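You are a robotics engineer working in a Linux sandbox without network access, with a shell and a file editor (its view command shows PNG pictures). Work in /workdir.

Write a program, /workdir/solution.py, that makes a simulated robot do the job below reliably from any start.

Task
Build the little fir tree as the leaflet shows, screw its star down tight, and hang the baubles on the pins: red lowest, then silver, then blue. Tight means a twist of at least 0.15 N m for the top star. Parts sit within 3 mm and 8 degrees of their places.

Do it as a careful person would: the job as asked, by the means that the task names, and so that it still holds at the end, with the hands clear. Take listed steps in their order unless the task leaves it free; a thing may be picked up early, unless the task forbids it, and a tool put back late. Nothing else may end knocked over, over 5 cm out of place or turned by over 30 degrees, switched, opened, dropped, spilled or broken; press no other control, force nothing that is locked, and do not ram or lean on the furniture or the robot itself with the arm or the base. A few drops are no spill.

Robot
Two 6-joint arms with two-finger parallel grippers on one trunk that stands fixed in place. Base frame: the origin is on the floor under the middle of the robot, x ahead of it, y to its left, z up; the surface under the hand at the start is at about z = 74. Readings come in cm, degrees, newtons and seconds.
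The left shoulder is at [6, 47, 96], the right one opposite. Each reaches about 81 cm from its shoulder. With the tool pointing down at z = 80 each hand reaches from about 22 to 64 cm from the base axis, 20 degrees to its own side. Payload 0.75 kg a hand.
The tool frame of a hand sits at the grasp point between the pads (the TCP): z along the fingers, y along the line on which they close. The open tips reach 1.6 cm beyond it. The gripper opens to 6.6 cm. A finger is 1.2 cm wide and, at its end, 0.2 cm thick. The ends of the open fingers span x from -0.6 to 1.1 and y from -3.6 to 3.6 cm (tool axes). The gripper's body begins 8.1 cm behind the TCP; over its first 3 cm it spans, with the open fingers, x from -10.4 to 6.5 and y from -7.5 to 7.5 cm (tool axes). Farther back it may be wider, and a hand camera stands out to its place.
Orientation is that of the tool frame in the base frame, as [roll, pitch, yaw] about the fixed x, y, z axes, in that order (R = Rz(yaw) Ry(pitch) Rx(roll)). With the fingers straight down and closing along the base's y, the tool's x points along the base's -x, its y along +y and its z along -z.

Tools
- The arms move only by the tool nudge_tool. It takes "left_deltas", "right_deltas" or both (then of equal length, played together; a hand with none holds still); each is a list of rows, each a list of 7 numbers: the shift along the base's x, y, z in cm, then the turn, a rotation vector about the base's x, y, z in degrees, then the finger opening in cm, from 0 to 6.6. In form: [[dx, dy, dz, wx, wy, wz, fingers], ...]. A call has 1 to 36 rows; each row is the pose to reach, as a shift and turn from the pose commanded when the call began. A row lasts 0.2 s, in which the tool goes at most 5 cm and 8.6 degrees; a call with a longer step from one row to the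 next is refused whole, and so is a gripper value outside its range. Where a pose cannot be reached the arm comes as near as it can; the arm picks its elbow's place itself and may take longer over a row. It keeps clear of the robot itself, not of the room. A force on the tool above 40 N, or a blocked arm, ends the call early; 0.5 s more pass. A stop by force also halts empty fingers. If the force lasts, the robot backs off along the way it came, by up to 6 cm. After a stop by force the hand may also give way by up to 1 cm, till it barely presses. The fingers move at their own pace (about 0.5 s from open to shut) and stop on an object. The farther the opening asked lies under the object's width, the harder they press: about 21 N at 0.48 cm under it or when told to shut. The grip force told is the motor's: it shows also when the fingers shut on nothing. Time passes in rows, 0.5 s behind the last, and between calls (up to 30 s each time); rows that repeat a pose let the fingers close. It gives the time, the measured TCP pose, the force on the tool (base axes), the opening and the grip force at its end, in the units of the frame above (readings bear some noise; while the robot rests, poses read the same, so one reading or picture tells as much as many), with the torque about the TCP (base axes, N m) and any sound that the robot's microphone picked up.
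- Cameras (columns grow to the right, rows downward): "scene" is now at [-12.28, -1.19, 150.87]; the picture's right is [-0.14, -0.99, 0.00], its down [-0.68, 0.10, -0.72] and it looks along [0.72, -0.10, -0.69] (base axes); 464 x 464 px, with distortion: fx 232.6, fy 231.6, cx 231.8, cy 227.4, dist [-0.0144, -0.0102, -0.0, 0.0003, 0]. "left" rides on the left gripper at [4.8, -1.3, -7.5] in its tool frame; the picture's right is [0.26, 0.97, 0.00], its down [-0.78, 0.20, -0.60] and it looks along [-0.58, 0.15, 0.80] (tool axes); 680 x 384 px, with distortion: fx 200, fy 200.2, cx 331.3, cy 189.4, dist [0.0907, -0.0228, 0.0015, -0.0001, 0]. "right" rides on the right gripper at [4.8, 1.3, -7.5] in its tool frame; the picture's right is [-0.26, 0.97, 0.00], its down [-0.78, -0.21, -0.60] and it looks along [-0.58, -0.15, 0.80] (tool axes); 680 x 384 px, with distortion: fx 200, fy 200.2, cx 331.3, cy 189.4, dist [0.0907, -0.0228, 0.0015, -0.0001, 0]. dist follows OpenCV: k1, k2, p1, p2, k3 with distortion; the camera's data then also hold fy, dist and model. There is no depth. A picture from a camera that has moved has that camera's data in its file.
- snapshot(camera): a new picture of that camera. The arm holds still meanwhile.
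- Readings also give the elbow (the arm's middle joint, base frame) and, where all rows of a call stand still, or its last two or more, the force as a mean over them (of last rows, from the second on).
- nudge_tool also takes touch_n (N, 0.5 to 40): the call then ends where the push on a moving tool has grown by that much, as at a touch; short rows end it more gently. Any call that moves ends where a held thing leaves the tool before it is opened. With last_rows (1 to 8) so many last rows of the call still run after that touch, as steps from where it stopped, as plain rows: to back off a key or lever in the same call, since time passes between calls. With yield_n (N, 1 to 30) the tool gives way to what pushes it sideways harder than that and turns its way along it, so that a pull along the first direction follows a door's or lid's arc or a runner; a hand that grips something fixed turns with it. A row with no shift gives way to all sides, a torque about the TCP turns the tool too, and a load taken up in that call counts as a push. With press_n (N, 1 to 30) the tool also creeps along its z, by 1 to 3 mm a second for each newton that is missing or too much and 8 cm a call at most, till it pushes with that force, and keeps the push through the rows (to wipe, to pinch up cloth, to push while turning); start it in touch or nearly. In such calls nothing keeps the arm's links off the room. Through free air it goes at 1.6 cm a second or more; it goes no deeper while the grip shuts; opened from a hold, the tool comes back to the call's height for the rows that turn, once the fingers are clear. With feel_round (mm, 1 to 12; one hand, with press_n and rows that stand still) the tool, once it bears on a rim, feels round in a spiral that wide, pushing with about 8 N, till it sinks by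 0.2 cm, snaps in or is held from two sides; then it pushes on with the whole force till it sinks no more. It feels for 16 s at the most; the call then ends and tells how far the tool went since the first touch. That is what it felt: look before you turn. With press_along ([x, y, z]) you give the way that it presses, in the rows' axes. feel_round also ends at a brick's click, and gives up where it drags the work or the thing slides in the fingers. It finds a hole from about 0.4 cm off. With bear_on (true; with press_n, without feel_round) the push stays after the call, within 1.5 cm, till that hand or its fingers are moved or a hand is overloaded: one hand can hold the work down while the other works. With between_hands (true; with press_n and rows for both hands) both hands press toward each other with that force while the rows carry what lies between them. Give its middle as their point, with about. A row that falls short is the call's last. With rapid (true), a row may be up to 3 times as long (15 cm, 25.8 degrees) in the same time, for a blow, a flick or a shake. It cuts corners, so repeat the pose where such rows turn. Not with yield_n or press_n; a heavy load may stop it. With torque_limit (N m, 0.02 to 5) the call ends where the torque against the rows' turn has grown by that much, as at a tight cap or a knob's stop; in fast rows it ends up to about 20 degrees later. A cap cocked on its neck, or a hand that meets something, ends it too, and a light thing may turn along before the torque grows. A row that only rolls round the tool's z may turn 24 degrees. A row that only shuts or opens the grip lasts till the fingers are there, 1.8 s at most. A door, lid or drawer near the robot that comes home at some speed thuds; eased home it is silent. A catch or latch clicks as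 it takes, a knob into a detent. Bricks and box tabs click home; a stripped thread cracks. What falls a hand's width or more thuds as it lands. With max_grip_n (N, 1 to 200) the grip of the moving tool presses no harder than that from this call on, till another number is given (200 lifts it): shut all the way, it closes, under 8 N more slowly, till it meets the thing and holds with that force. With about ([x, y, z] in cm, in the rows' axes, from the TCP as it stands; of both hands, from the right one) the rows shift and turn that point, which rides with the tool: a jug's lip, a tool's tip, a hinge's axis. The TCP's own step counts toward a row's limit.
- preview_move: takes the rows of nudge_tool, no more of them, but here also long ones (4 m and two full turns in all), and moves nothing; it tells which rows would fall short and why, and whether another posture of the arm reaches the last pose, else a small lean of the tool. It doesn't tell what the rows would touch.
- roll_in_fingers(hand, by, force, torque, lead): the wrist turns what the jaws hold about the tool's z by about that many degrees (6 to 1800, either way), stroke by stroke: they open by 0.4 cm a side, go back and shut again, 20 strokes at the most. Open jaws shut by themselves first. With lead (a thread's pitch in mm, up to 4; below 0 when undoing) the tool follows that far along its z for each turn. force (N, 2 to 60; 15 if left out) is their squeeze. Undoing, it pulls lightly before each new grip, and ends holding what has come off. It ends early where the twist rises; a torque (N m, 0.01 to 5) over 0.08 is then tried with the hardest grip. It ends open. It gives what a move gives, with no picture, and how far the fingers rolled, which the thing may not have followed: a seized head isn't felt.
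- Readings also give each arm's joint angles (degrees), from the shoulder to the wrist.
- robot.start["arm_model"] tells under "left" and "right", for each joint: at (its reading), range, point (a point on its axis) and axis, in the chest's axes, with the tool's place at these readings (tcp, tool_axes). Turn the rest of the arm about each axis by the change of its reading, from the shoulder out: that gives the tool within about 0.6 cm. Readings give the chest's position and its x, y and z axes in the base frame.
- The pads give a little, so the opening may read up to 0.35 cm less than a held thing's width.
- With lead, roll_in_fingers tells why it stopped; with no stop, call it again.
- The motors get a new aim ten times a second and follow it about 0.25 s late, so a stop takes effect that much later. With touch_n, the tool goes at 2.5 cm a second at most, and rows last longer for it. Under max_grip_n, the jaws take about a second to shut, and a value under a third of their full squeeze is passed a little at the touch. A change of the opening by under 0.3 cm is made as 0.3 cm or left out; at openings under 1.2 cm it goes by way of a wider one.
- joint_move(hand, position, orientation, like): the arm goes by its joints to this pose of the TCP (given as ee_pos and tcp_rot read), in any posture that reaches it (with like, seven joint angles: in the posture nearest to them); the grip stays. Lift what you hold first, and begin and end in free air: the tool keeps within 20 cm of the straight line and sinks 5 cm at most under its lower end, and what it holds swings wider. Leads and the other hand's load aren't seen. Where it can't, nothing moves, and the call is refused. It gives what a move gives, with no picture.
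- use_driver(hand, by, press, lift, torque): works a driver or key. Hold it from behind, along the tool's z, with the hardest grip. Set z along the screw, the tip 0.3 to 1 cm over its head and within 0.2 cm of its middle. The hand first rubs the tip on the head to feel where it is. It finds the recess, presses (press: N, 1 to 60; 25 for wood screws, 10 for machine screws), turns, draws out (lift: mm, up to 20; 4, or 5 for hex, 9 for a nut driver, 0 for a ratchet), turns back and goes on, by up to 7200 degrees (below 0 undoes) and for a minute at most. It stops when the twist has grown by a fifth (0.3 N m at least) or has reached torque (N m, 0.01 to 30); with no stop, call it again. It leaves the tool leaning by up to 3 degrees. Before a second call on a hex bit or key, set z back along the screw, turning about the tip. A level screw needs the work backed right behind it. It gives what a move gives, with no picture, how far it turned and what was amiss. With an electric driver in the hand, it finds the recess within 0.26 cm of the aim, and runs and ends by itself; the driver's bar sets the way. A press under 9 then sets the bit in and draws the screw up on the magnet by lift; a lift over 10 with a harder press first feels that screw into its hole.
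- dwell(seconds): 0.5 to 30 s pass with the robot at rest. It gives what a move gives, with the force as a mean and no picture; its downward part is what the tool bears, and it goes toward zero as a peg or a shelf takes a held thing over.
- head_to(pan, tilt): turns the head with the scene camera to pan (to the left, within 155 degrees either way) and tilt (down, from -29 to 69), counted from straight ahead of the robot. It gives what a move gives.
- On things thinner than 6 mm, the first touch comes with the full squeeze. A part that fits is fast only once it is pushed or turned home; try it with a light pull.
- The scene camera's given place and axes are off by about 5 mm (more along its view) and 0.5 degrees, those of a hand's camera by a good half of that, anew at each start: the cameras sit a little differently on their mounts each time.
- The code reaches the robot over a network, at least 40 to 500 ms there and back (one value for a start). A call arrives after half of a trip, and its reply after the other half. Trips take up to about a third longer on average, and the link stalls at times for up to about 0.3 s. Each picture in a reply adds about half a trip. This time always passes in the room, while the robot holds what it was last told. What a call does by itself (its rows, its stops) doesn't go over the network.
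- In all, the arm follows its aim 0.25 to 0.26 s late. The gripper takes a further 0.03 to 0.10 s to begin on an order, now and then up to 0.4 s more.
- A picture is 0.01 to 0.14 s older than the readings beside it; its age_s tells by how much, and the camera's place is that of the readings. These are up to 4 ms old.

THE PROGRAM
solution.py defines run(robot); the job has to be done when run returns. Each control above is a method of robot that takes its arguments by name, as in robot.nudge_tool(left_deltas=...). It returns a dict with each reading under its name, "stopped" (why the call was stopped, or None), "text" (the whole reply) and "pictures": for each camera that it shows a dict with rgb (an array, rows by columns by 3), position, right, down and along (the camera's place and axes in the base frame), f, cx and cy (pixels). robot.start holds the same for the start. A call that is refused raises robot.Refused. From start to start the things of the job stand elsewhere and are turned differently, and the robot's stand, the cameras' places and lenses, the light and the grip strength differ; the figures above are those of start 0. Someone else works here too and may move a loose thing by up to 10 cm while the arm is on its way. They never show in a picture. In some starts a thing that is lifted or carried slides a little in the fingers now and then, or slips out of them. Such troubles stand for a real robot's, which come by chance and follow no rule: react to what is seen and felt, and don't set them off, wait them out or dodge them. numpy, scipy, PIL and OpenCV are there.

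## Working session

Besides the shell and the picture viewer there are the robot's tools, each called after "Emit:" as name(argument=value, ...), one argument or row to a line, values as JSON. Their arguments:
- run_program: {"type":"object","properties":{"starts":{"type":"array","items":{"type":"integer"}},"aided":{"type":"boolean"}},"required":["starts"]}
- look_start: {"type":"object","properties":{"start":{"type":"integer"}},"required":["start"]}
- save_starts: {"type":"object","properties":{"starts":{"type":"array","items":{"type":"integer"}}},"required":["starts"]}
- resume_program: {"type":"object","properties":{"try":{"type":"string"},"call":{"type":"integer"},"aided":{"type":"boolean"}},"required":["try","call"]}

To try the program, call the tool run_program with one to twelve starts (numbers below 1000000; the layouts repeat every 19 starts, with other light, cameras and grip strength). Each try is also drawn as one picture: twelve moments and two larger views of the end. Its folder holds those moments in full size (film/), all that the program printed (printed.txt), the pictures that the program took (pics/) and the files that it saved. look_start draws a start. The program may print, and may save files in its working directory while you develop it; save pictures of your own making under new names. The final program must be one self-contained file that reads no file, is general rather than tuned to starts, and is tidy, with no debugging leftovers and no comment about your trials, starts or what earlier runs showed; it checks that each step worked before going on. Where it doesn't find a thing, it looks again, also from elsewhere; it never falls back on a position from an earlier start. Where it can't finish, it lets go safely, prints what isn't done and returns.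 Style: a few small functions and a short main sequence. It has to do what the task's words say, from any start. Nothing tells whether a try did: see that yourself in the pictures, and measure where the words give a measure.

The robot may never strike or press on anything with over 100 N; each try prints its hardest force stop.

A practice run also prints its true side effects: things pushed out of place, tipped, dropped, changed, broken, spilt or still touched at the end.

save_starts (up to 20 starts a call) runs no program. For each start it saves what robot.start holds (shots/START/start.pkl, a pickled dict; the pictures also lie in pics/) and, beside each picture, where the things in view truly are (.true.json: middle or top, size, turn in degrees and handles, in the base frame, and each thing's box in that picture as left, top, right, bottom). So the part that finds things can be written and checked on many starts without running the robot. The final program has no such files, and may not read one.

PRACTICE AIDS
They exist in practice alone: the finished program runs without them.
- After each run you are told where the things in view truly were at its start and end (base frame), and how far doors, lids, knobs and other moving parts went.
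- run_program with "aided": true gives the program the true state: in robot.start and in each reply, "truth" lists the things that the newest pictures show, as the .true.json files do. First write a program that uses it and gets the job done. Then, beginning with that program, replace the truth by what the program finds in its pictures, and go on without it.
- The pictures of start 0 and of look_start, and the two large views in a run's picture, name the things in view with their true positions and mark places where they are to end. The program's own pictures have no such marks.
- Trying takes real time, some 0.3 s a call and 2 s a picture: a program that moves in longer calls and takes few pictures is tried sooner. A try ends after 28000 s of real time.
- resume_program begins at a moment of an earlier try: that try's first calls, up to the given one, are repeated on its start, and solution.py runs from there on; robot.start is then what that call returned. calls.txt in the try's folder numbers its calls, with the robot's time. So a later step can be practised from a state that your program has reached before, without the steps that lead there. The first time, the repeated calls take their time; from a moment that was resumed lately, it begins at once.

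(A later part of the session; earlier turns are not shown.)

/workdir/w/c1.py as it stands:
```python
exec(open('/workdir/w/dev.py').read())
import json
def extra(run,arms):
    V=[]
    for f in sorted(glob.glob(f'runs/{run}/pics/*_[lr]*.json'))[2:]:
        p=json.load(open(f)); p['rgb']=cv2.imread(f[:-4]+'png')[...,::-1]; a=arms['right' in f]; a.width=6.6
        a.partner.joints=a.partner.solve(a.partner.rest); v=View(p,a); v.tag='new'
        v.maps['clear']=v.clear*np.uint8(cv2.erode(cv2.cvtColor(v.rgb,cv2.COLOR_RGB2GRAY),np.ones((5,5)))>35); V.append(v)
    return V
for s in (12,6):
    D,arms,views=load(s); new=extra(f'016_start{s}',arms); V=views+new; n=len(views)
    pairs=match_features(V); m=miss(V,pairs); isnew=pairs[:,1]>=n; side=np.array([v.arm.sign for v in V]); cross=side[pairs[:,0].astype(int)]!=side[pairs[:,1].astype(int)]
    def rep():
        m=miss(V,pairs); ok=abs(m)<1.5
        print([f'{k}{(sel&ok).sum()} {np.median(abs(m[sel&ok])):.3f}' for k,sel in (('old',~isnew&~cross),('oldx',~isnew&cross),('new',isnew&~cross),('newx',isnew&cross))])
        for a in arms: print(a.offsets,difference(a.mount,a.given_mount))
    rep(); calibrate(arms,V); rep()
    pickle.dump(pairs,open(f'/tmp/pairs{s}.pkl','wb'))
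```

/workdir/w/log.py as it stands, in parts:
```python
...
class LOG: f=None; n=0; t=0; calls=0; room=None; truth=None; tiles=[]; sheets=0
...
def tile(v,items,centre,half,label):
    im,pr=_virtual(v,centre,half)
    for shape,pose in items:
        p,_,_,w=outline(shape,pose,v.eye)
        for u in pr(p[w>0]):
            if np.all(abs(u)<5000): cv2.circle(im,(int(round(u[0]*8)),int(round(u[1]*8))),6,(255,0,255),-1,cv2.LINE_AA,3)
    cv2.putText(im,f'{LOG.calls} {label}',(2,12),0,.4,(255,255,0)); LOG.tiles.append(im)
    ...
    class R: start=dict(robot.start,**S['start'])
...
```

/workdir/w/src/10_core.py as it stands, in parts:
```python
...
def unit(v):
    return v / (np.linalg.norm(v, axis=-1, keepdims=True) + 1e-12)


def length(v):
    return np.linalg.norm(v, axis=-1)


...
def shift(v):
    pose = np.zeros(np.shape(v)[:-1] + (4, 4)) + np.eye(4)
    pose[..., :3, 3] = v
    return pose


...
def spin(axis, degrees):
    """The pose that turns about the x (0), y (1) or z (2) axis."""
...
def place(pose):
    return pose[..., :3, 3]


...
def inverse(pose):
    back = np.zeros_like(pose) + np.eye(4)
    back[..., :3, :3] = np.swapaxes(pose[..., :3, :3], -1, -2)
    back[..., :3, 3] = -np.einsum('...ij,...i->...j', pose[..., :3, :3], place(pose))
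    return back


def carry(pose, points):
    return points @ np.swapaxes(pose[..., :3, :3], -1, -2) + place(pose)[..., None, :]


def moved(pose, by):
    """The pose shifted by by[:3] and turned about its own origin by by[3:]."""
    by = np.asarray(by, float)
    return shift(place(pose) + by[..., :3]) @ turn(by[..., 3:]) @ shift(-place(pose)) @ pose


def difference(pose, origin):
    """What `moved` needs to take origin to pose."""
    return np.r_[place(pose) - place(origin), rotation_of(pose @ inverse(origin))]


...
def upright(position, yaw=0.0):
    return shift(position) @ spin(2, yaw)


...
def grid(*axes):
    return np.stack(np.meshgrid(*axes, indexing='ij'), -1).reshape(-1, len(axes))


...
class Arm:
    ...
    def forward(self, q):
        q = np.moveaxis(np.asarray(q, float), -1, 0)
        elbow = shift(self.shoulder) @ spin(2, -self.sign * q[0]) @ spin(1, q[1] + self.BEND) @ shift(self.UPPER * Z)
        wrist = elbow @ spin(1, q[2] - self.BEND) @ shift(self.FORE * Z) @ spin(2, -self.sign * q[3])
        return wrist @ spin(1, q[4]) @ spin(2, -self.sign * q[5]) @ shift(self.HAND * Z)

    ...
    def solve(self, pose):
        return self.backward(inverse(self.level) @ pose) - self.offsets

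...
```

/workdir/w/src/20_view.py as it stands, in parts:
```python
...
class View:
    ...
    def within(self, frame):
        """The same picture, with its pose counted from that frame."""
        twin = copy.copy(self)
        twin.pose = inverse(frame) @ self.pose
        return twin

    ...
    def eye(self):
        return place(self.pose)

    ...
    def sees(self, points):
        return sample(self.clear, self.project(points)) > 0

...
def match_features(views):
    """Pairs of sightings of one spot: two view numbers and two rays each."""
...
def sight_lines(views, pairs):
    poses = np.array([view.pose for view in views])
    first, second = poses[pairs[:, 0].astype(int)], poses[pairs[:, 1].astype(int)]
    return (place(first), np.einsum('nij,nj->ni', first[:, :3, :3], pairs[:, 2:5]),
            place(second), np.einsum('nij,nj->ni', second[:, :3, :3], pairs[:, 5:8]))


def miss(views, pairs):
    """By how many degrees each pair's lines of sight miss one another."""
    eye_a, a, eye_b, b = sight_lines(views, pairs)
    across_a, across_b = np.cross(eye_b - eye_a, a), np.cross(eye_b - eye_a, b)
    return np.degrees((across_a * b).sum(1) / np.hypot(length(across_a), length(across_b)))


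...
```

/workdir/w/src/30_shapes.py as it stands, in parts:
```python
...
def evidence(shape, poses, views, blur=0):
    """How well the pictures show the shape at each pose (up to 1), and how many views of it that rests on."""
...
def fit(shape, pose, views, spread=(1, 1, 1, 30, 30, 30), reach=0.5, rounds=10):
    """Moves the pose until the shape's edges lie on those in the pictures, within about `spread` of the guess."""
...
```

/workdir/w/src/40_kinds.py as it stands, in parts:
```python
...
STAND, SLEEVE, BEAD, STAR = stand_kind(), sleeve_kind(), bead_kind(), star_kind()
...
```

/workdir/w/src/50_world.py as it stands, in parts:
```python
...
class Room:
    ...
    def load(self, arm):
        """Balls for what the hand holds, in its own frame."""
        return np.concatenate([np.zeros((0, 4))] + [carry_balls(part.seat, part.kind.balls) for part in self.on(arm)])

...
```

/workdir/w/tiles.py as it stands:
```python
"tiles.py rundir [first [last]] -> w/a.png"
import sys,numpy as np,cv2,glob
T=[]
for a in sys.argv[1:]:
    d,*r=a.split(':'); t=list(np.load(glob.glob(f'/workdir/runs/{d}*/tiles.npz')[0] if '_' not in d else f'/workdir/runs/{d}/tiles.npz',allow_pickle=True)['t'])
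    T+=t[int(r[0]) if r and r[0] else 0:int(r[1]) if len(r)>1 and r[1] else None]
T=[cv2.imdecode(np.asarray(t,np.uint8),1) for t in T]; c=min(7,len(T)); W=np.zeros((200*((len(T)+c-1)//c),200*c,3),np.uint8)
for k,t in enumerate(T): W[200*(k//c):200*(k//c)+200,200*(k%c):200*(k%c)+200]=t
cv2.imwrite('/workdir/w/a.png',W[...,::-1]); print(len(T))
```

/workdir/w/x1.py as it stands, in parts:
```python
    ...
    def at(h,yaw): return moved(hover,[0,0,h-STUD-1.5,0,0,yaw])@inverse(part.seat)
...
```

```bash
cd /workdir; for s in 1 3 6 7 0; do echo == $s; grep -v "^ \|^Trace" runs/017_start$s/log.txt | grep "wiggle\|seat\|tree\|!!\|plan\|Trouble" | cut -c1-125 | sed 's/  */ /g' | tail -$([ $s = 1 ] && echo 45 || echo 14); done; python w/tiles.py 017_start1:-7 017_start3:-7 017_start6:-7 017_start7:-7
```

```text
== 1
6 11s tree True [0.66 0.64] [43.08 5.33 74.02] -57.5 [ 0.01 0.03 -0.02 0.05]
6 11s plan stand left cost 5.29 pitch 43
9 22s tree True [0.71 0.69] [43.09 5.32 74.01] -57.4 [ 0.01 -0.02 -0. 0.1 ]
19 40s tree True [0.28 0.59] [36.45 7.82 73.99] -39.8 [ 0.32 0.56 -0.01 0.01]
24 52s plan sleeve right cost 0.77 pitch 49
35 76s tree True [0.59 0.57] [36.33 7.71 74.02] -39.7 [-0.13 -0.11 0.03 0.09]
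52 109s tree True [0.58 0.56] [36.27 7.71 74.19] -39.7 [-0.06 -0. 0.16 0.02]
52 109s seat [0. 0. 0. 0. 0. 0.]
57 124s plan longest bough left cost 0.75 pitch 60
68 149s tree True [0.44 0.42] [36.42 7.82 74.16] -39.7 [ 0.15 0.12 -0.03 0.06]
84 183s tree True [0.33 0.31] [36.42 7.81 74.11] -39.6 [ 0. -0.01 -0.05 0.02]
84 183s seat [ 0.01 0.03 -0.14 -0.13 -0.03 -0.32]
89 196s plan bead right cost 0.74 pitch 55
100 224s tree True [0.41 0.39] [36.36 7.68 74.14] -39.6 [-0.05 -0.13 0.03 0. ]
106 239s wiggle 0.1 17.300000000000004 [0.04 0.04 0.45] [1.8 1.8 2.1]
109 247s wiggle 0.1 12.567644312794434 [0.06 0.13 0.5 ] [1. 3.7 3.3]
118 269s tree True [0.29 0.27] [36.26 7.69 74.15] -39.6 [-0.1 0.01 0.01 0.07]
118 269s seat [ 0.01 -0.05 0.04 -2.13 0.17 0. ]
123 284s plan long bough left cost 0.50 pitch 42
133 302s tree True [0.36 0.34] [36.39 7.84 74.11] -39.5 [ 0.13 0.15 -0.04 0.05]
147 330s tree True [0.32 0.3 ] [36.39 7.77 74.06] -39.5 [ 0. -0.07 -0.05 0.05]
147 330s seat [-0.03 0.04 -0.14 -0.14 -0.11 0.13]
152 341s plan bead right cost 0.61 pitch 52
162 360s tree True [0.31 0.29] [36.26 7.63 74.08] -39.5 [-0.14 -0.14 0.02 0.01]
176 390s tree False [0.2 0.18] [36.26 7.63 74.08] -39.5 [0. 0. 0. 0.]
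176 390s seat [ 0.05 -0.03 0.12 -0.74 0.25 -0. ]
181 402s plan medium bough left cost 0.41 pitch 89
191 418s tree True [0.27 0.25] [36.36 7.8 74.08] -39.4 [0.1 0.17 0. 0.05]
204 448s tree False [0.23 0.21] [36.36 7.8 74.08] -39.4 [0. 0. 0. 0.]
204 448s seat [ 0.03 0.03 -0.18 0.09 0.02 0.21]
209 459s plan bead right cost 0.60 pitch 63
219 476s tree False [0.27 0.25] [36.36 7.8 74.08] -39.4 [0. 0. 0. 0.]
<run_path>.Trouble: the stand is not where it was
== 3
144 314s tree False [0.23 0.21] [35.83 5.67 74.1 ] -40.2 [0. 0. 0. 0.]
144 314s seat [-0.02 0. -0.01 -0.32 -0.66 -0.47]
150 333s plan bead right cost 0.85 pitch 74
161 363s tree True [0.31 0.26] [35.88 5.42 74.11] -40.2 [ 0.06 -0.25 0.01 0.01]
166 378s wiggle 0.1 17.300000000000004 [-0.1 0.18 0.55] [1.2 0.3 2.1]
176 400s tree False [0.18 0.16] [35.88 5.42 74.11] -40.2 [0. 0. 0. 0.]
176 400s seat [-0.05 0.07 -0.19 0.03 -0.41 0. ]
181 414s plan medium bough left cost 0.47 pitch 90
191 431s tree True [0.35 0.33] [35.84 5.66 74.11] -40.2 [-0.04 0.24 0. -0. ]
204 459s tree False [0.24 0.22] [35.84 5.66 74.11] -40.2 [0. 0. 0. 0.]
204 459s seat [ 0.01 -0.04 -0.05 -0.6 -0.05 0.02]
209 475s plan bead right cost 0.70 pitch 71
219 494s tree False [0.25 0.23] [35.84 5.66 74.11] -40.2 [0. 0. 0. 0.]
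<run_path>.Trouble: the stand is not where it was
== 6
6 12s plan stand left cost 5.42 pitch 48
8 18s tree True [0.71 0.69] [49.69 2.78 74.07] -55.6 [-0.01 -0. -0. 0.07]
18 38s tree True [0.57 0.55] [32.86 2.04 74.01] -40.2 [0.17 0.02 0.01 0.01]
23 50s plan sleeve right cost 0.67 pitch 31
33 75s tree True [0.48 0.46] [33.01 1.97 74.03] -40.2 [ 0.15 -0.07 0.02 -0.01]
50 112s tree True [0.64 0.62] [32.97 2. 74. ] -40.3 [-0.04 0.03 -0.03 -0.04]
50 112s seat [0. 0. 0. 0. 0. 0.]
55 126s plan longest bough left cost 0.41 pitch 47
65 144s tree True [0.33 0.31] [32.96 2.04 74.01] -40.3 [-0.02 0.04 0.01 0.02]
75 164s wiggle 0.1 6.707550885401162 [ 0.03 -0.21 0.61] [-5.9 7.8 8.5]
76 169s wiggle 0.18 6.707550885401162 [ 0.01 -0.11 0.59] [ 0.5 -2.1 4.7]
77 173s wiggle 0.26 6.707550885401162 [ 0.19 -0.04 0.63] [ 1.9 -3.3 -0.4]
78 178s wiggle 0.34 6.707550885401162 [0.42 0.05 0.65] [ 2.2 -2.5 -0.8]
<run_path>.Trouble: the longest bough does not go down the post
== 7
50 101s seat [ -0.02 0.01 -0.01 0.35 0.01 -143.49]
55 114s plan longest bough left cost 0.47 pitch 57
65 131s tree True [0.1 0.43] [32.82 1.96 73.84] -39.9 [-0.01 -0.45 -0.01 0.01]
81 162s tree True [0.36 0.34] [32.8 1.92 73.85] -39.9 [-0.02 -0.04 0.01 -0.01]
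81 162s seat [-0. 0. -0.02 0.01 0.22 0.16]
86 174s plan bead right cost 1.33 pitch 81
96 190s tree True [0.16 0.34] [32.79 2.4 73.85] -40.0 [-0.01 0.48 -0. -0.04]
101 200s wiggle 0.1 17.300000000000004 [ 0.18 -0.01 0.45] [2.6 5.3 1.9]
103 206s wiggle 0.1 15.407522112420741 [0.2 0.01 0.56] [1.2 1.2 1.7]
107 215s wiggle 0.1 9.730088449682986 [0.19 0.08 0.63] [-1. -1.5 13.5]
108 219s wiggle 0.18 9.730088449682986 [0.16 0.05 0.63] [ 1.2 0.7 -2.3]
109 224s wiggle 0.26 9.730088449682986 [0.16 0.06 0.63] [2.6 5.8 2.5]
110 228s wiggle 0.34 9.730088449682986 [0.16 0.08 0.62] [ 1.8 4.2 -0.6]
<run_path>.Trouble: the bead does not go down the post
== 0
34 86s tree True [0.47 0.45] [30.55 0.31 74.03] -39.7 [-0.03 0.05 0.01 -0.04]
51 116s tree True [0.59 0.57] [30.47 0.25 74.09] -39.7 [-0.08 -0.05 0.06 0.04]
51 116s seat [0. 0. 0. 0. 0. 0.]
56 131s plan longest bough left cost 0.52 pitch 58
66 153s tree True [0.34 0.33] [30.62 0.21 74.06] -39.7 [ 0.15 -0.04 -0.02 0.01]
82 190s tree True [0.34 0.32] [30.63 0.21 74.06] -39.7 [ 0.01 -0. -0. -0. ]
82 190s seat [-0. -0.01 -0.1 -0.21 0.31 -0.05]
87 202s plan bead right cost 0.72 pitch 60
97 221s tree True [0.39 0.37] [30.49 0.32 74.08] -39.7 [-0.14 0.11 0.02 -0.02]
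112 252s tree False [0.25 0.23] [30.49 0.32 74.08] -39.7 [0. 0. 0. 0.]
112 252s seat [-0.02 0.03 -0.01 -0.15 1.47 0. ]
117 268s plan long bough left cost 1.22 pitch 66
121 280s !! nudge_tool None ['left hand out of reach, approached as far as the arm can: row 6 (row 6: joint 2 at its end (1
<run_path>.Trouble: the left arm stopped: out of reach
28
```

View /workdir/w/a.png

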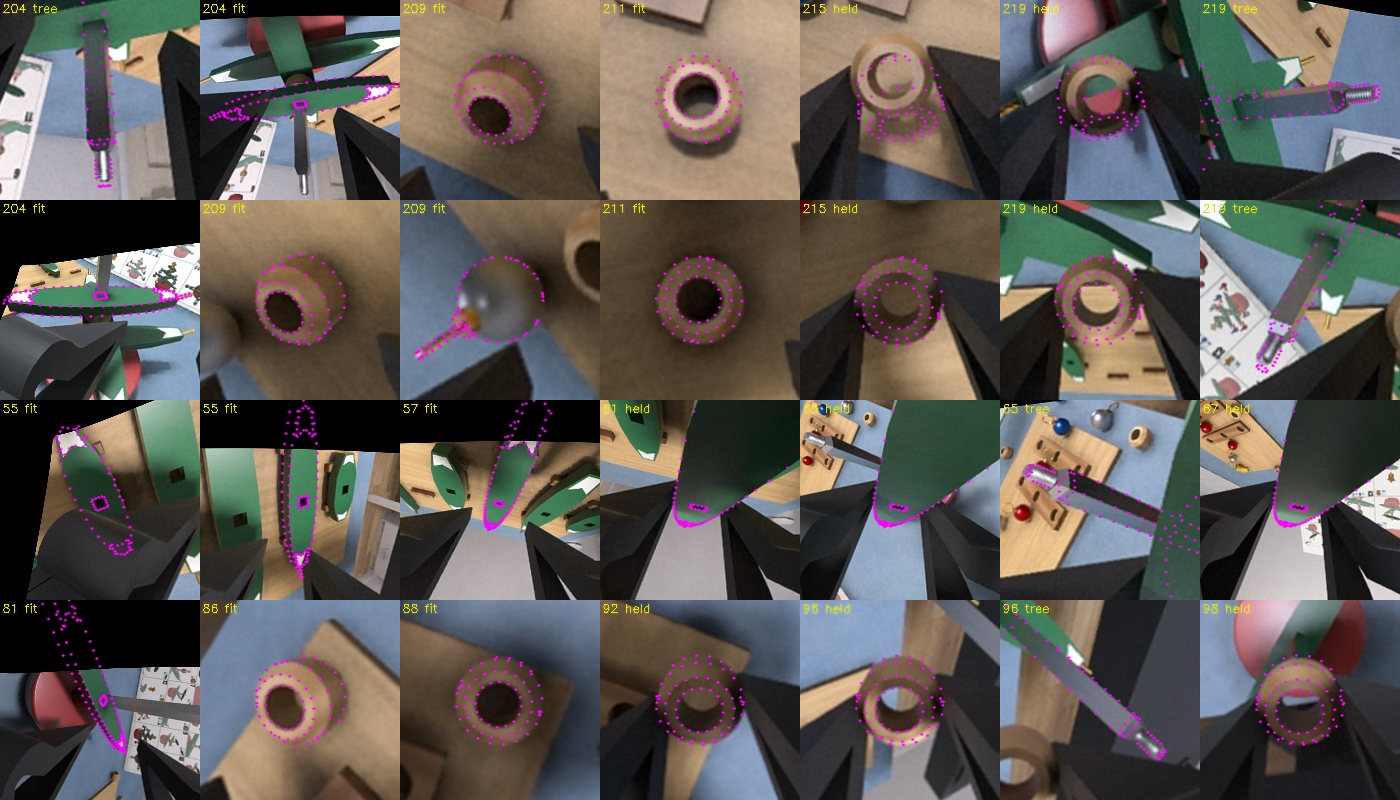

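```bash
cd /workdir; grep '!!' runs/017_start0/log.txt; python - <<'E'
import pickle
st=pickle.load(open('/workdir/shots/0/start.pkl','rb')); print(st['arm_model']['left']['range'],st['arm_model']['left']['at'])
E
sed -i 's/for s in (12,6):/for s in (7,3):/; s/016_start/017_start/; s/\[2:\]:/[2:42]:/' w/c1.py; export OMP_NUM_THREADS=2; python w/c1.py
```

```text
121 280s   !! nudge_tool None ['left hand out of reach, approached as far as the arm can: row 6 (row 6: joint 2 at its end (1 is at the shoulder); short by 0.7 cm and 2.0 degrees)']
[[-175.0, 175.0], [-104.0, 70.0], [0.0, 0.0], [2.0, 178.0], [-175.0, 175.0], [-105.0, 126.0], [-175.0, 175.0]] [61.36, 22.15, 0.0, 59.02, -0.02, 99.89, 61.08]
['old11333 0.061', 'oldx5349 0.059', 'new8915 0.073', 'newx5759 0.082']
[-1.33  0.03 -0.08  4.12 -2.74  1.58] [ 0.28  0.26 -0.41 -0.13 -0.21 -0.04]
[-1.88 -0.13  0.1   3.68 -1.27 -0.98] [ 0.02 -0.11  0.12 -0.04  0.15 -0.  ]
['old11331 0.059', 'oldx5354 0.062', 'new8913 0.062', 'newx5758 0.071']
[-1.28 -0.02 -0.04  4.05 -2.78  1.67] [ 0.28  0.21 -0.39 -0.22 -0.21 -0.04]
[-1.88 -0.19  0.16  3.66 -1.27 -1.01] [ 0.04 -0.09  0.15  0.01  0.08 -0.  ]
['old9005 0.061', 'oldx3220 0.057', 'new11011 0.070', 'newx9330 0.075']
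[ 1.6  -0.12 -0.38 -3.53  1.18 -1.68] [-0.01  0.18  0.08  0.03 -0.45  0.  ]
[ 0.21 -0.12 -0.28 -1.12  2.42  1.43] [-0.08 -0.14  0.04 -0.17 -0.1   0.02]
['old9006 0.058', 'oldx3223 0.057', 'new11015 0.054', 'newx9337 0.057']
[ 1.56 -0.01 -0.44 -3.53  1.22 -1.75] [ 0.03  0.2   0.06  0.   -0.51  0.  ]
[ 0.27 -0.15 -0.21 -1.12  2.32  1.6 ] [-0.1  -0.07  0.01 -0.06 -0.02  0.02]
```

```bash
cd /workdir; cat > w/c2.py <<'E'
exec(open('/workdir/w/c1.py').read().split('for s in')[0])
def model(a,q,e):
    w=a.forward(q); wr=place(w@shift(-a.HAND*Z))-a.shoulder; rad=unit(wr*[1,1,0]); r=wr@rad; el=a.UPPER*np.sin(np.radians(q[1]+a.BEND)); tip=w[:3,2]@rad
    ax=w@spin(2,a.sign*q[5]); tq=np.cross(w[:3,2],-Z)
    d=np.array([0,e[0]*(r+5*tip-40)/20,e[1]*(r-el+7*tip-25)/20,e[2]*(tq@unit(wr-el*rad-a.UPPER*np.cos(np.radians(q[1]+a.BEND))*Z))*-a.sign,e[3]*(tq@ax[:3,1]),0])
    return shift(e[4:7])@a.forward(q+a.offsets+d+e[7:13]*(q-[45,20,80,0,70,0])/60)
def ba(arms,V,pairs,spread):
    base=[(v.rays,v) for v in V]
    def apply(x):
        for arm,val in zip(arms,x.reshape(2,-1)): arm.offsets,arm.mount,arm.e=val[:6],moved(arm.given_mount,val[6:12]),val[12:]
        for v in V: v.pose=model(v.arm,v.joints,v.arm.e)@v.arm.mount
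        p=pairs.copy(); sc=np.array([1+v.arm.e[13]/100 for v in V])
        for i,c in ((0,2),(1,5)):
            p[:,c+2]*=sc[p[:,i].astype(int)]; p[:,c:c+3]=unit(p[:,c:c+3])
        return miss(V,p)
    sp=np.tile(np.r_[[1.5,.7,.7,3,3,3],[.3]*6,spread],2); n=len(sp)
    x=np.concatenate([np.r_[a.offsets,difference(a.mount,a.given_mount),np.zeros(14)] for a in arms]); act=np.flatnonzero(sp>1e-5)
    for scale in (.3,.2,.15,.1,.1,.1,.1):
        er=apply(x); J=np.array([(apply(x+.01*np.eye(n)[k])-er)/.01 for k in act]).T; w=1/(1+(er/scale)**2)**2/.09
        x[act]-=np.linalg.solve(J.T@(J*w[:,None])+np.diag(sp[act]**-2),J.T@(w*er)+x[act]/sp[act]**2)
    er=apply(x); return np.median(abs(er[abs(er)<1.5])),x.reshape(2,-1)[:,12:]
s=int(sys.argv[1]); D,arms,views=load(s); new=extra(f'017_start{s}',arms); V=views+new
pairs=match_features(V); pairs=pairs[abs(miss(V,pairs))<1.2]; G=pickle.load(open(f'w/found{s}.pkl','rb'))
W=np.array(eval(sys.argv[2])); shape=STAND.shape[STAND.shape[:,2]>9]
def stand():
    o=[]
    for v in new[5:]:
        w=v.within(inverse(G['level']))
        if length(w.eye-W-16.7*Z)<14.5 and w.sees(W+17*Z): o.append(w)
    for a in arms:
        u=[w for w in o if w.arm is a]; R=[]
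        for k in range(0,len(u)-1,2):
            gs=shift(grid(np.linspace(-1,1,9),np.linspace(-1,1,9),[0]))@upright(W,-40); p=fit(shape,gs[evidence(shape,gs,u[k:k+2],2)[0].argmax()],u[k:k+2],(.4,.4,.3,.1,.1,1),.35); R.append(place(p))
        print('   ',a.side,*R)
print('old'); stand()
z=np.zeros(14)+1e-6
for name,idx,val in (('same',[],0),('sag',[0,1,2,3],1),('sag+base',range(7),.5),('sag+gain',[0,1,2,3,*range(7,13)],.5),('sag+f',[0,1,2,3,13],1)):
    sp=z.copy(); sp[list(idx)]=val; m,e=ba(arms,V,pairs,sp); print(name,'%.4f'%m,e[:,list(idx)].ravel()); stand()
E
export OMP_NUM_THREADS=1; (python w/c2.py 7 "[32.8,2.2,74]" > w/o1.txt &  python w/c2.py 3 "[35.85,5.5,74]" > w/o2.txt; wait); cat w/o1.txt w/o2.txt
```

```text
old
    left [32.82  1.96 73.92] [32.96  1.94 74.  ]
    right [32.81  2.49 73.97]
same 0.0599 []
    left [32.76  1.93 73.98] [32.94  1.92 74.01]
    right [32.8   2.48 73.97] [32.73  2.43 73.96]
sag 0.0564 [ 0.06 -0.04 -0.2  -0.12  0.06 -0.13 -0.01 -0.03]
    left [32.72  1.95 74.11] [32.89  1.89 74.13]
    right [32.81  2.4  74.03]
sag+base 0.0551 [ 0.03 -0.08 -0.29 -0.13 -0.03  0.31  0.01  0.06 -0.16 -0.04 -0.07  0.04 -0.31  0.  ]
    left [32.54  2.07 74.14] [31.95  2.02 74.02]
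    right [32.8   2.   73.97] [32.31  2.48 73.99]
sag+gain 0.0557 [ 0.   -0.05 -0.21 -0.12  0.12  0.14  0.02 -0.04  0.1   0.    0.05 -0.06 -0.02 -0.02  0.03  0.13  0.12 -0.    0.1   0.02]
    left [32.65  2.   74.14] [32.48  1.92 74.16]
    right [32.79  2.37 74.04]
sag+f 0.0561 [ 0.05 -0.04 -0.22 -0.1  -0.24  0.06 -0.13 -0.02 -0.04 -0.03]
    left [32.74  1.98 74.1 ] [33.29  1.88 74.22]
    right [32.81  2.4  74.03]
old
    left [35.82  5.6  73.98] [35.57  5.48 74.09] [35.83  5.68 74.1 ] [35.32  4.53 74.06]
    right [35.99  5.55 74.03] [35.75  5.51 74.18] [35.8   5.36 74.05]
same 0.0540 []
    left [35.83  5.63 73.98] [35.58  5.51 74.06] [35.88  5.7  74.13] [35.63  5.12 74.1 ]
    right [36.    5.56 74.04] [35.63  5.57 74.19] [35.76  5.46 74.02]
sag 0.0514 [ 0.   -0.04 -0.05 -0.05 -0.06  0.09 -0.01 -0.19]
    left [36.56  6.27 74.  ] [35.55  5.5  74.09] [35.89  5.69 74.14] [35.64  5.12 74.13]
    right [35.99  5.54 74.02] [35.66  5.59 74.15] [35.84  5.52 73.98]
sag+base 0.0510 [ 0.   -0.02 -0.02 -0.05 -0.08 -0.1   0.02 -0.05  0.1  -0.01 -0.19  0.08  0.11 -0.04]
    left [35.9   5.63 73.99] [35.59  5.5  74.04] [35.95  5.7  74.12] [35.6   4.88 74.07]
    right [36.02  5.65 73.98] [35.71  5.7  74.1 ] [35.87  5.61 73.96]
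sag+gain 0.0504 [ 0.11 -0.04 -0.18 -0.04 -0.04 -0.09  0.09 -0.08  0.01 -0.02 -0.09  0.05 -0.06 -0.15 -0.04 -0.08 -0.1  -0.06 -0.03  0.01]
    left [35.87  5.59 73.94] [35.58  5.45 74.06] [35.92  5.66 74.14] [35.59  4.88 74.09]
    right [36.02  5.54 74.02] [35.7   5.58 74.13] [35.88  5.49 73.98]
sag+f 0.0512 [-0.01 -0.03 -0.06 -0.06 -0.1  -0.05  0.1  -0.04 -0.19  0.32]
    left [35.84  5.64 73.96] [35.57  5.5  74.07] [35.91  5.71 74.14] [35.65  5.12 74.12]
    right [36.02  5.52 74.09] [35.62  5.58 74.12] [35.88  5.56 73.92]
```

```bash
cd /workdir; cat > w/c3.py <<'E'
exec(open('/workdir/w/dev.py').read())
RG=pickle.load(open('w/rigid.pkl','rb'))
for s in range(19):
    D=pickle.load(open(sorted(glob.glob(f'/workdir/runs/*_start{s}/data.pkl'))[-1],'rb')); G=pickle.load(open(f'w/found{s}.pkl','rb'))
    TR=np.array([t['centre'] for t in D['truth']]); TR=carry(G['level']@RG[s],TR); o={'L':[],'R':[],'S':[]}
    for n,T in G['F']:
        if not('bough' in n or n in('bead','sleeve','stand')): continue
        d=place(T)-TR; d=d[length(d[:,:2]).argmin()]
        if length(d[:2])<1: o['L' if 'bough' in n else 'S' if n=='stand' else 'R'].append(d)
    st=pickle.load(open(f'/workdir/shots/{s}/start.pkl','rb'))
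    print(s,*[np.median(v,0)[:2] if v else None for v in o.values()],np.median(o['L'],0)[2].round(2),np.median(o['R'],0)[2].round(2),st['arm_model']['left']['point'][1],st['arm_model']['right']['point'][1],st['chest position'])
print(carry(pickle.load(open('w/found7.pkl','rb'))['level']@RG[7],np.array([[31.5,2.1,83.9]])))
E
python w/c3.py
```

```text
0 [-0.01 -0.03] [-0.02  0.04] [-0.08 -0.01] -0.09 -0.09 [6.0, 47.0, 0.0] [6.0, -47.0, 0.0] [0.01, 0.01, 95.99]
1 [0.   0.04] [-0.05 -0.02] [-0.06  0.09] -0.08 -0.08 [6.0, 47.0, 0.0] [6.0, -47.0, 0.0] [-0.0, -0.02, 96.0]
2 [-0.    0.02] [-0.   -0.01] [-0.02 -0.03] -0.02 0.0 [6.0, 47.0, 0.0] [6.0, -47.0, 0.0] [0.02, 0.01, 96.0]
3 [-0.    0.06] [ 0.   -0.02] [-0.08 -0.05] -0.13 -0.02 [6.0, 47.0, 0.0] [6.0, -47.0, 0.0] [-0.01, 0.01, 96.02]
4 [-0.01 -0.07] [-0.02  0.03] [ 0.04 -0.03] -0.08 -0.02 [6.0, 47.0, 0.0] [6.0, -47.0, 0.0] [-0.0, 0.02, 96.01]
5 [-0.04  0.06] [-0.03 -0.05] [-0.01  0.08] -0.08 -0.11 [6.0, 47.0, 0.0] [6.0, -47.0, 0.0] [0.0, -0.01, 96.0]
6 [-0.02 -0.01] [0.01 0.  ] [-0.06 -0.1 ] -0.11 0.01 [6.0, 47.0, 0.0] [6.0, -47.0, 0.0] [-0.02, 0.0, 95.99]
7 [-0.05 -0.04] [0.12 0.11] [0.29 0.12] -0.08 -0.1 [6.0, 47.0, 0.0] [6.0, -47.0, 0.0] [-0.01, 0.01, 96.0]
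8 [-0.02 -0.05] [0.01 0.04] [-0.1  -0.01] -0.07 -0.11 [6.0, 47.0, 0.0] [6.0, -47.0, 0.0] [-0.01, -0.01, 95.99]
9 [-0.01  0.01] [-0.03 -0.  ] [-0.02  0.04] -0.09 -0.05 [6.0, 47.0, 0.0] [6.0, -47.0, 0.0] [0.01, -0.01, 95.99]
10 [-0.02  0.02] [0.02 0.02] [ 0.04 -0.07] -0.08 -0.08 [6.0, 47.0, 0.0] [6.0, -47.0, 0.0] [0.02, 0.01, 96.01]
11 [-0.05  0.22] [ 0.01 -0.07] [0.05 0.09] -0.08 -0.1 [6.0, 47.0, 0.0] [6.0, -47.0, 0.0] [-0.01, -0.0, 96.0]
12 [-0.07 -0.05] [-0.03  0.03] [ 0.02 -0.09] -0.09 -0.04 [6.0, 47.0, 0.0] [6.0, -47.0, 0.0] [-0.02, -0.01, 96.0]
13 [-0.02 -0.06] [ 0.03 -0.  ] [ 0.03 -0.08] -0.09 0.01 [6.0, 47.0, 0.0] [6.0, -47.0, 0.0] [0.01, -0.0, 95.99]
14 [-0.03  0.08] [-0.01 -0.03] [-0.01  0.06] -0.12 0.01 [6.0, 47.0, 0.0] [6.0, -47.0, 0.0] [-0.0, 0.0, 96.0]
15 [-0.01  0.02] [0.01 0.  ] [-0.01  0.02] -0.05 -0.02 [6.0, 47.0, 0.0] [6.0, -47.0, 0.0] [-0.01, 0.0, 96.01]
16 [0.   0.02] [0.01 0.01] [0.01 0.04] -0.08 -0.06 [6.0, 47.0, 0.0] [6.0, -47.0, 0.0] [0.0, -0.02, 96.0]
17 [-0.01  0.05] [-0.04 -0.01] None -0.12 0.02 [6.0, 47.0, 0.0] [6.0, -47.0, 0.0] [-0.01, 0.0, 96.0]
18 [-0.05 -0.03] [-0.    0.05] [-0.01 -0.03] -0.11 -0.1 [6.0, 47.0, 0.0] [6.0, -47.0, 0.0] [-0.02, 0.02, 95.99]
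[[32.25  1.92 83.85]]
```

```bash
cd /workdir; cat > w/c4.py <<'E'
exec(open('/workdir/w/c2.py').read().split('def ba(')[0])
from scipy.sparse import coo_matrix
from scipy.sparse.csgraph import connected_components
def tracks(pairs):
    obs,idx=np.unique(np.r_[pairs[:,[0,2,3,4]],pairs[:,[1,5,6,7]]],axis=0,return_inverse=True); a,b=idx.reshape(2,-1)
    spot=connected_components(coo_matrix((np.ones(len(a)),(a,b)),shape=(len(obs),)*2),directed=False)[1]
    return obs[:,0].astype(int),obs[:,1:],spot
def resid(V,vi,rays,spot,w):
    P=np.array([v.pose for v in V])[vi]; d=np.einsum('nij,nj->ni',P[:,:3,:3],rays); e=place(P)
    M=(np.eye(3)-d[:,:,None]*d[:,None])*w[:,None,None]; A=np.zeros((spot.max()+1,3,3))+1e-12*np.eye(3); b=np.zeros((spot.max()+1,3))
    np.add.at(A,spot,M); np.add.at(b,spot,np.einsum('nij,nj->ni',M,e)); X3=np.linalg.solve(A,b[...,None])[spot,:,0]
    return np.degrees(unit(X3-e)-d),length(X3-e)
def ba(arms,V,pairs,spread):
    vi,rays,spot=tracks(pairs); w=np.ones(len(vi))
    def apply(x):
        for arm,val in zip(arms,x.reshape(2,-1)): arm.offsets,arm.mount,arm.e=val[:6],moved(arm.given_mount,val[6:12]),val[12:]
        for v in V: v.pose=model(v.arm,v.joints,v.arm.e)@v.arm.mount
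        sc=np.array([1+v.arm.e[13]/100 for v in V])[vi]
        return resid(V,vi,unit(rays*np.c_[np.ones((len(vi),2)),sc]),spot,w)
    sp=np.tile(np.r_[[1.5,.7,.7,3,3,3],[.3]*6,spread],2); n=len(sp)
    x=np.concatenate([np.r_[a.offsets,difference(a.mount,a.given_mount),np.zeros(14)] for a in arms]); act=np.flatnonzero(sp>1e-5)
    for scale in (.5,.4,.3,.2,.2,.15,.15,.15):
        er,dist=apply(x); t=1/(1+(length(er)/scale)**2)**2; w=t*(20/dist.clip(5))**2+1e-9; er=apply(x)[0].ravel()
        J=np.array([(apply(x+.01*np.eye(n)[k])[0].ravel()-er)/.01 for k in act]).T; t=t.repeat(3)/.09
        x[act]-=np.linalg.solve(J.T@(J*t[:,None])+np.diag(sp[act]**-2),J.T@(t*er)+x[act]/sp[act]**2)
    er=length(apply(x)[0]); return np.median(er[np.bincount(spot)[spot]>2]),x.reshape(2,-1)[:,12:]
s=int(sys.argv[1]); D,arms,views=load(s); new=extra(f'017_start{s}',arms); V=views+new
allp=match_features(V); G=pickle.load(open(f'w/found{s}.pkl','rb'))
W=np.array(eval(sys.argv[2])); shape=STAND.shape[STAND.shape[:,2]>9]
def stand():
    o=[]
    for v in new[5:]:
        w=v.within(inverse(G['level']))
        if length(w.eye-W-16.7*Z)<14.5 and w.sees(W+17*Z): o.append(w)
    for a in arms:
        u=[w for w in o if w.arm is a][:2]
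        gs=shift(grid(np.linspace(-1,1,9),np.linspace(-1,1,9),[0]))@upright(W,-40); p=fit(shape,gs[evidence(shape,gs,u,2)[0].argmax()],u,(.4,.4,.3,.1,.1,1),.35)
        print('   ',a.side,place(p),a.offsets,end='')
    print()
print('old'); stand()
pairs=allp[abs(miss(V,allp))<.3]
z=np.zeros(14)+1e-6
m,e=ba(arms,V,pairs[pairs[:,1]<len(views)],z); print('oldviews %.4f'%m); stand()
for name,idx,val in (('same',[],0),('sag',[0,1,2,3],1),('sag+base',range(7),.5),('sag+gain',[0,1,2,3,*range(7,13)],.5),('sag+f',[0,1,2,3,13],1)):
    sp=z.copy(); sp[list(idx)]=val; m,e=ba(arms,V,pairs,sp); print(name,'%.4f'%m,e[:,list(idx)].ravel()); stand()
E
export OMP_NUM_THREADS=1; time (python w/c4.py 7 "[32.8,2.2,74]" > w/o1.txt &  python w/c4.py 3 "[35.85,5.5,74]" > w/o2.txt; wait); cat w/o1.txt w/o2.txt
```

```text
old
    left [32.82  1.96 73.92] [-1.33  0.03 -0.08  4.12 -2.74  1.58]    right [32.81  2.49 73.97] [-1.88 -0.13  0.1   3.68 -1.27 -0.98]
oldviews 0.0830
    left [32.79  1.93 74.01] [-1.3  -0.07 -0.05  4.12 -2.73  1.58]    right [32.8   2.42 74.01] [-1.88 -0.3   0.21  3.67 -1.24 -1.03]
same 0.1047 []
    left [32.74  1.94 74.  ] [-1.27 -0.04 -0.01  4.04 -2.79  1.67]    right [32.78  2.47 73.99] [-1.87 -0.2   0.17  3.66 -1.25 -1.02]
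sag 0.1012 [ 0.05 -0.06 -0.2  -0.15  0.08 -0.13 -0.04 -0.06]
    left [32.71  1.94 74.13] [-1.25 -0.15 -0.01  4.08 -2.73  1.64]    right [32.8   2.36 74.05] [-1.85 -0.41  0.27  3.66 -1.2  -1.01]
sag+base 0.0977 [ 0.02 -0.09 -0.24 -0.13 -0.04  0.32 -0.03  0.06 -0.15 -0.03 -0.04  0.04 -0.32  0.02]
    left [32.53  2.06 74.12] [-1.03 -0.13 -0.13  4.08 -2.74  1.7 ]    right [32.78  2.01 73.96] [-1.6  -0.41  0.22  3.66 -1.21 -1.  ]
sag+gain 0.0994 [-0.03 -0.06 -0.22 -0.15  0.07  0.11 -0.06 -0.02  0.06 -0.    0.08 -0.11 -0.1  -0.02 -0.04  0.02  0.06 -0.04  0.08  0.01]
    left [32.66  2.01 74.14] [-1.26 -0.27  0.14  4.09 -2.67  1.64]    right [32.79  2.36 74.04] [-1.76 -0.39  0.17  3.67 -1.16 -1.  ]
sag+f 0.1015 [ 0.05 -0.06 -0.21 -0.15 -0.09  0.07 -0.13 -0.04 -0.06 -0.04]
    left [32.71  1.95 74.13] [-1.25 -0.15 -0.01  4.08 -2.73  1.64]    right [32.8   2.36 74.05] [-1.85 -0.41  0.26  3.66 -1.2  -1.  ]
old
    left [35.82  5.6  73.98] [ 1.6  -0.12 -0.38 -3.53  1.18 -1.68]    right [35.99  5.55 74.03] [ 0.21 -0.12 -0.28 -1.12  2.42  1.43]
oldviews 0.0623
    left [36.57  6.26 74.  ] [ 1.58 -0.12 -0.41 -3.53  1.22 -1.71]    right [35.99  5.55 74.08] [ 0.23 -0.22 -0.18 -1.13  2.3   1.47]
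same 0.0921 []
    left [35.85  5.62 74.  ] [ 1.56 -0.04 -0.44 -3.54  1.21 -1.75]    right [35.97  5.58 74.06] [ 0.25 -0.16 -0.2  -1.15  2.3   1.54]
sag 0.0882 [-0.01 -0.03 -0.05 -0.04 -0.02  0.05  0.03 -0.16]
    left [35.83  5.59 73.97] [ 1.58 -0.02 -0.48 -3.53  1.23 -1.76]    right [35.95  5.55 74.04] [ 0.24 -0.14 -0.23 -1.16  2.34  1.55]
sag+base 0.0874 [ 0.01 -0.04 -0.06 -0.07 -0.07 -0.11 -0.12 -0.03  0.1   0.08 -0.14  0.07  0.11  0.11]
    left [35.9   5.61 74.01] [ 1.37 -0.1  -0.42 -3.53  1.24 -1.77]    right [35.99  5.69 74.02] [ 0.26 -0.03 -0.23 -1.16  2.33  1.55]
sag+gain 0.0872 [ 0.08  0.   -0.13 -0.03 -0.02 -0.02  0.14 -0.05  0.01 -0.01  0.11 -0.11 -0.02 -0.11  0.04 -0.17 -0.01 -0.05  0.03  0.01]
    left [35.87  5.54 73.95] [ 1.58  0.07 -0.65 -3.52  1.24 -1.76]    right [36.01  5.52 74.03] [ 0.17 -0.13 -0.21 -1.16  2.37  1.54]
sag+f 0.0890 [-0.01 -0.03 -0.05 -0.04 -0.07 -0.01  0.06 -0.01 -0.17  0.22]
    left [36.58  6.24 74.  ] [ 1.57 -0.03 -0.48 -3.53  1.23 -1.76]    right [35.98  5.52 74.09] [ 0.24 -0.15 -0.21 -1.15  2.34  1.56]
real	1m0.858s
user	1m49.896s
sys	0m4.569s
```

```bash
cd /workdir; grep -v "^ \|^Trace" runs/017_start0/log.txt | tail -8 | cut -c1-150;  grep "held\|closed" runs/017_start1/log.txt | tail -6; grep "refit sleeve" runs/017_start{0,1,6}/log.txt | cut -c1-130; python w/tiles.py 017_start0:-5 017_start0:8:12 017_start6:8:13
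```

```text
112 252s MARK done2
117 268s refit long bough True 0.45 [56.98 25.43 75.92] [-0.29 -0.01  0.22 -3.74 34.94  0.56]
117 268s plan long bough left cost 1.22 pitch 66
120 278s refit long bough True 0.64 [56.94 25.42 75.91] [-0.05 -0.   -0.01 -3.09  8.92  1.31]
121 280s   !! nudge_tool None ['left hand out of reach, approached as far as the arm can: row 6 (row 6: joint 2 at its end (1 is at the shoulder); sho
121 280s Traceback (most recent call last):
<run_path>.Trouble: the left arm stopped: out of reach

193 424s held medium bough 1 0.50 [-0.04  0.   -0.    0.06  0.22  0.04]
213 467s closed bead 2.38 [ 0.15 -0.07  0.08]
215 468s held bead 1 0.18 [-0.38 -0.01 -0.53 -2.43 49.44  0.76]
215 468s MARK held6
219 476s held bead 2 0.31 [ 0.68 -0.02  0.07  2.2  11.66 -2.62]
    tg=OnPost(room,lv); part=fetch(room,tg); mark(f'held{lv}'); thread(room,part,tg); mark(f'done{lv}')
runs/017_start0/log.txt:23 58s refit sleeve True 0.66 [ 62.11 -41.16  75.47] [ 0.05 -0.05 -0.01  0.11  0.88  0.72]
runs/017_start0/log.txt:26 72s refit sleeve True 0.67 [ 62.11 -41.17  75.47] [-0.   -0.01  0.   -0.02 -0.19 -0.04]
runs/017_start0/log.txt:51 116s refit sleeve False 0.24 [30.47  0.25 79.39] [0. 0. 0. 0. 0. 0.]
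runs/017_start1/log.txt:24 52s refit sleeve True 0.69 [ 60.8  -26.62  75.91] [-0.06 -0.02  0.18 -0.04  0.26  0.01]
runs/017_start1/log.txt:27 63s refit sleeve True 0.68 [ 60.8  -26.61  75.9 ] [ 0.    0.01 -0.01 -0.07  0.01  0.03]
runs/017_start1/log.txt:52 109s refit sleeve False 0.21 [36.27  7.71 79.49] [0. 0. 0. 0. 0. 0.]
runs/017_start6/log.txt:23 50s refit sleeve True 0.70 [ 48.18 -43.15  75.99] [ 0.02 -0.02 -0.07 -0.07  0.43  0.  ]
runs/017_start6/log.txt:25 58s refit sleeve True 0.72 [ 48.16 -43.15  76.01] [-0.02  0.01  0.02  0.08  0.54  0.  ]
runs/017_start6/log.txt:50 112s refit sleeve False 0.25 [32.97  2.   79.3 ] [0. 0. 0. 0. 0. 0.]
14
```

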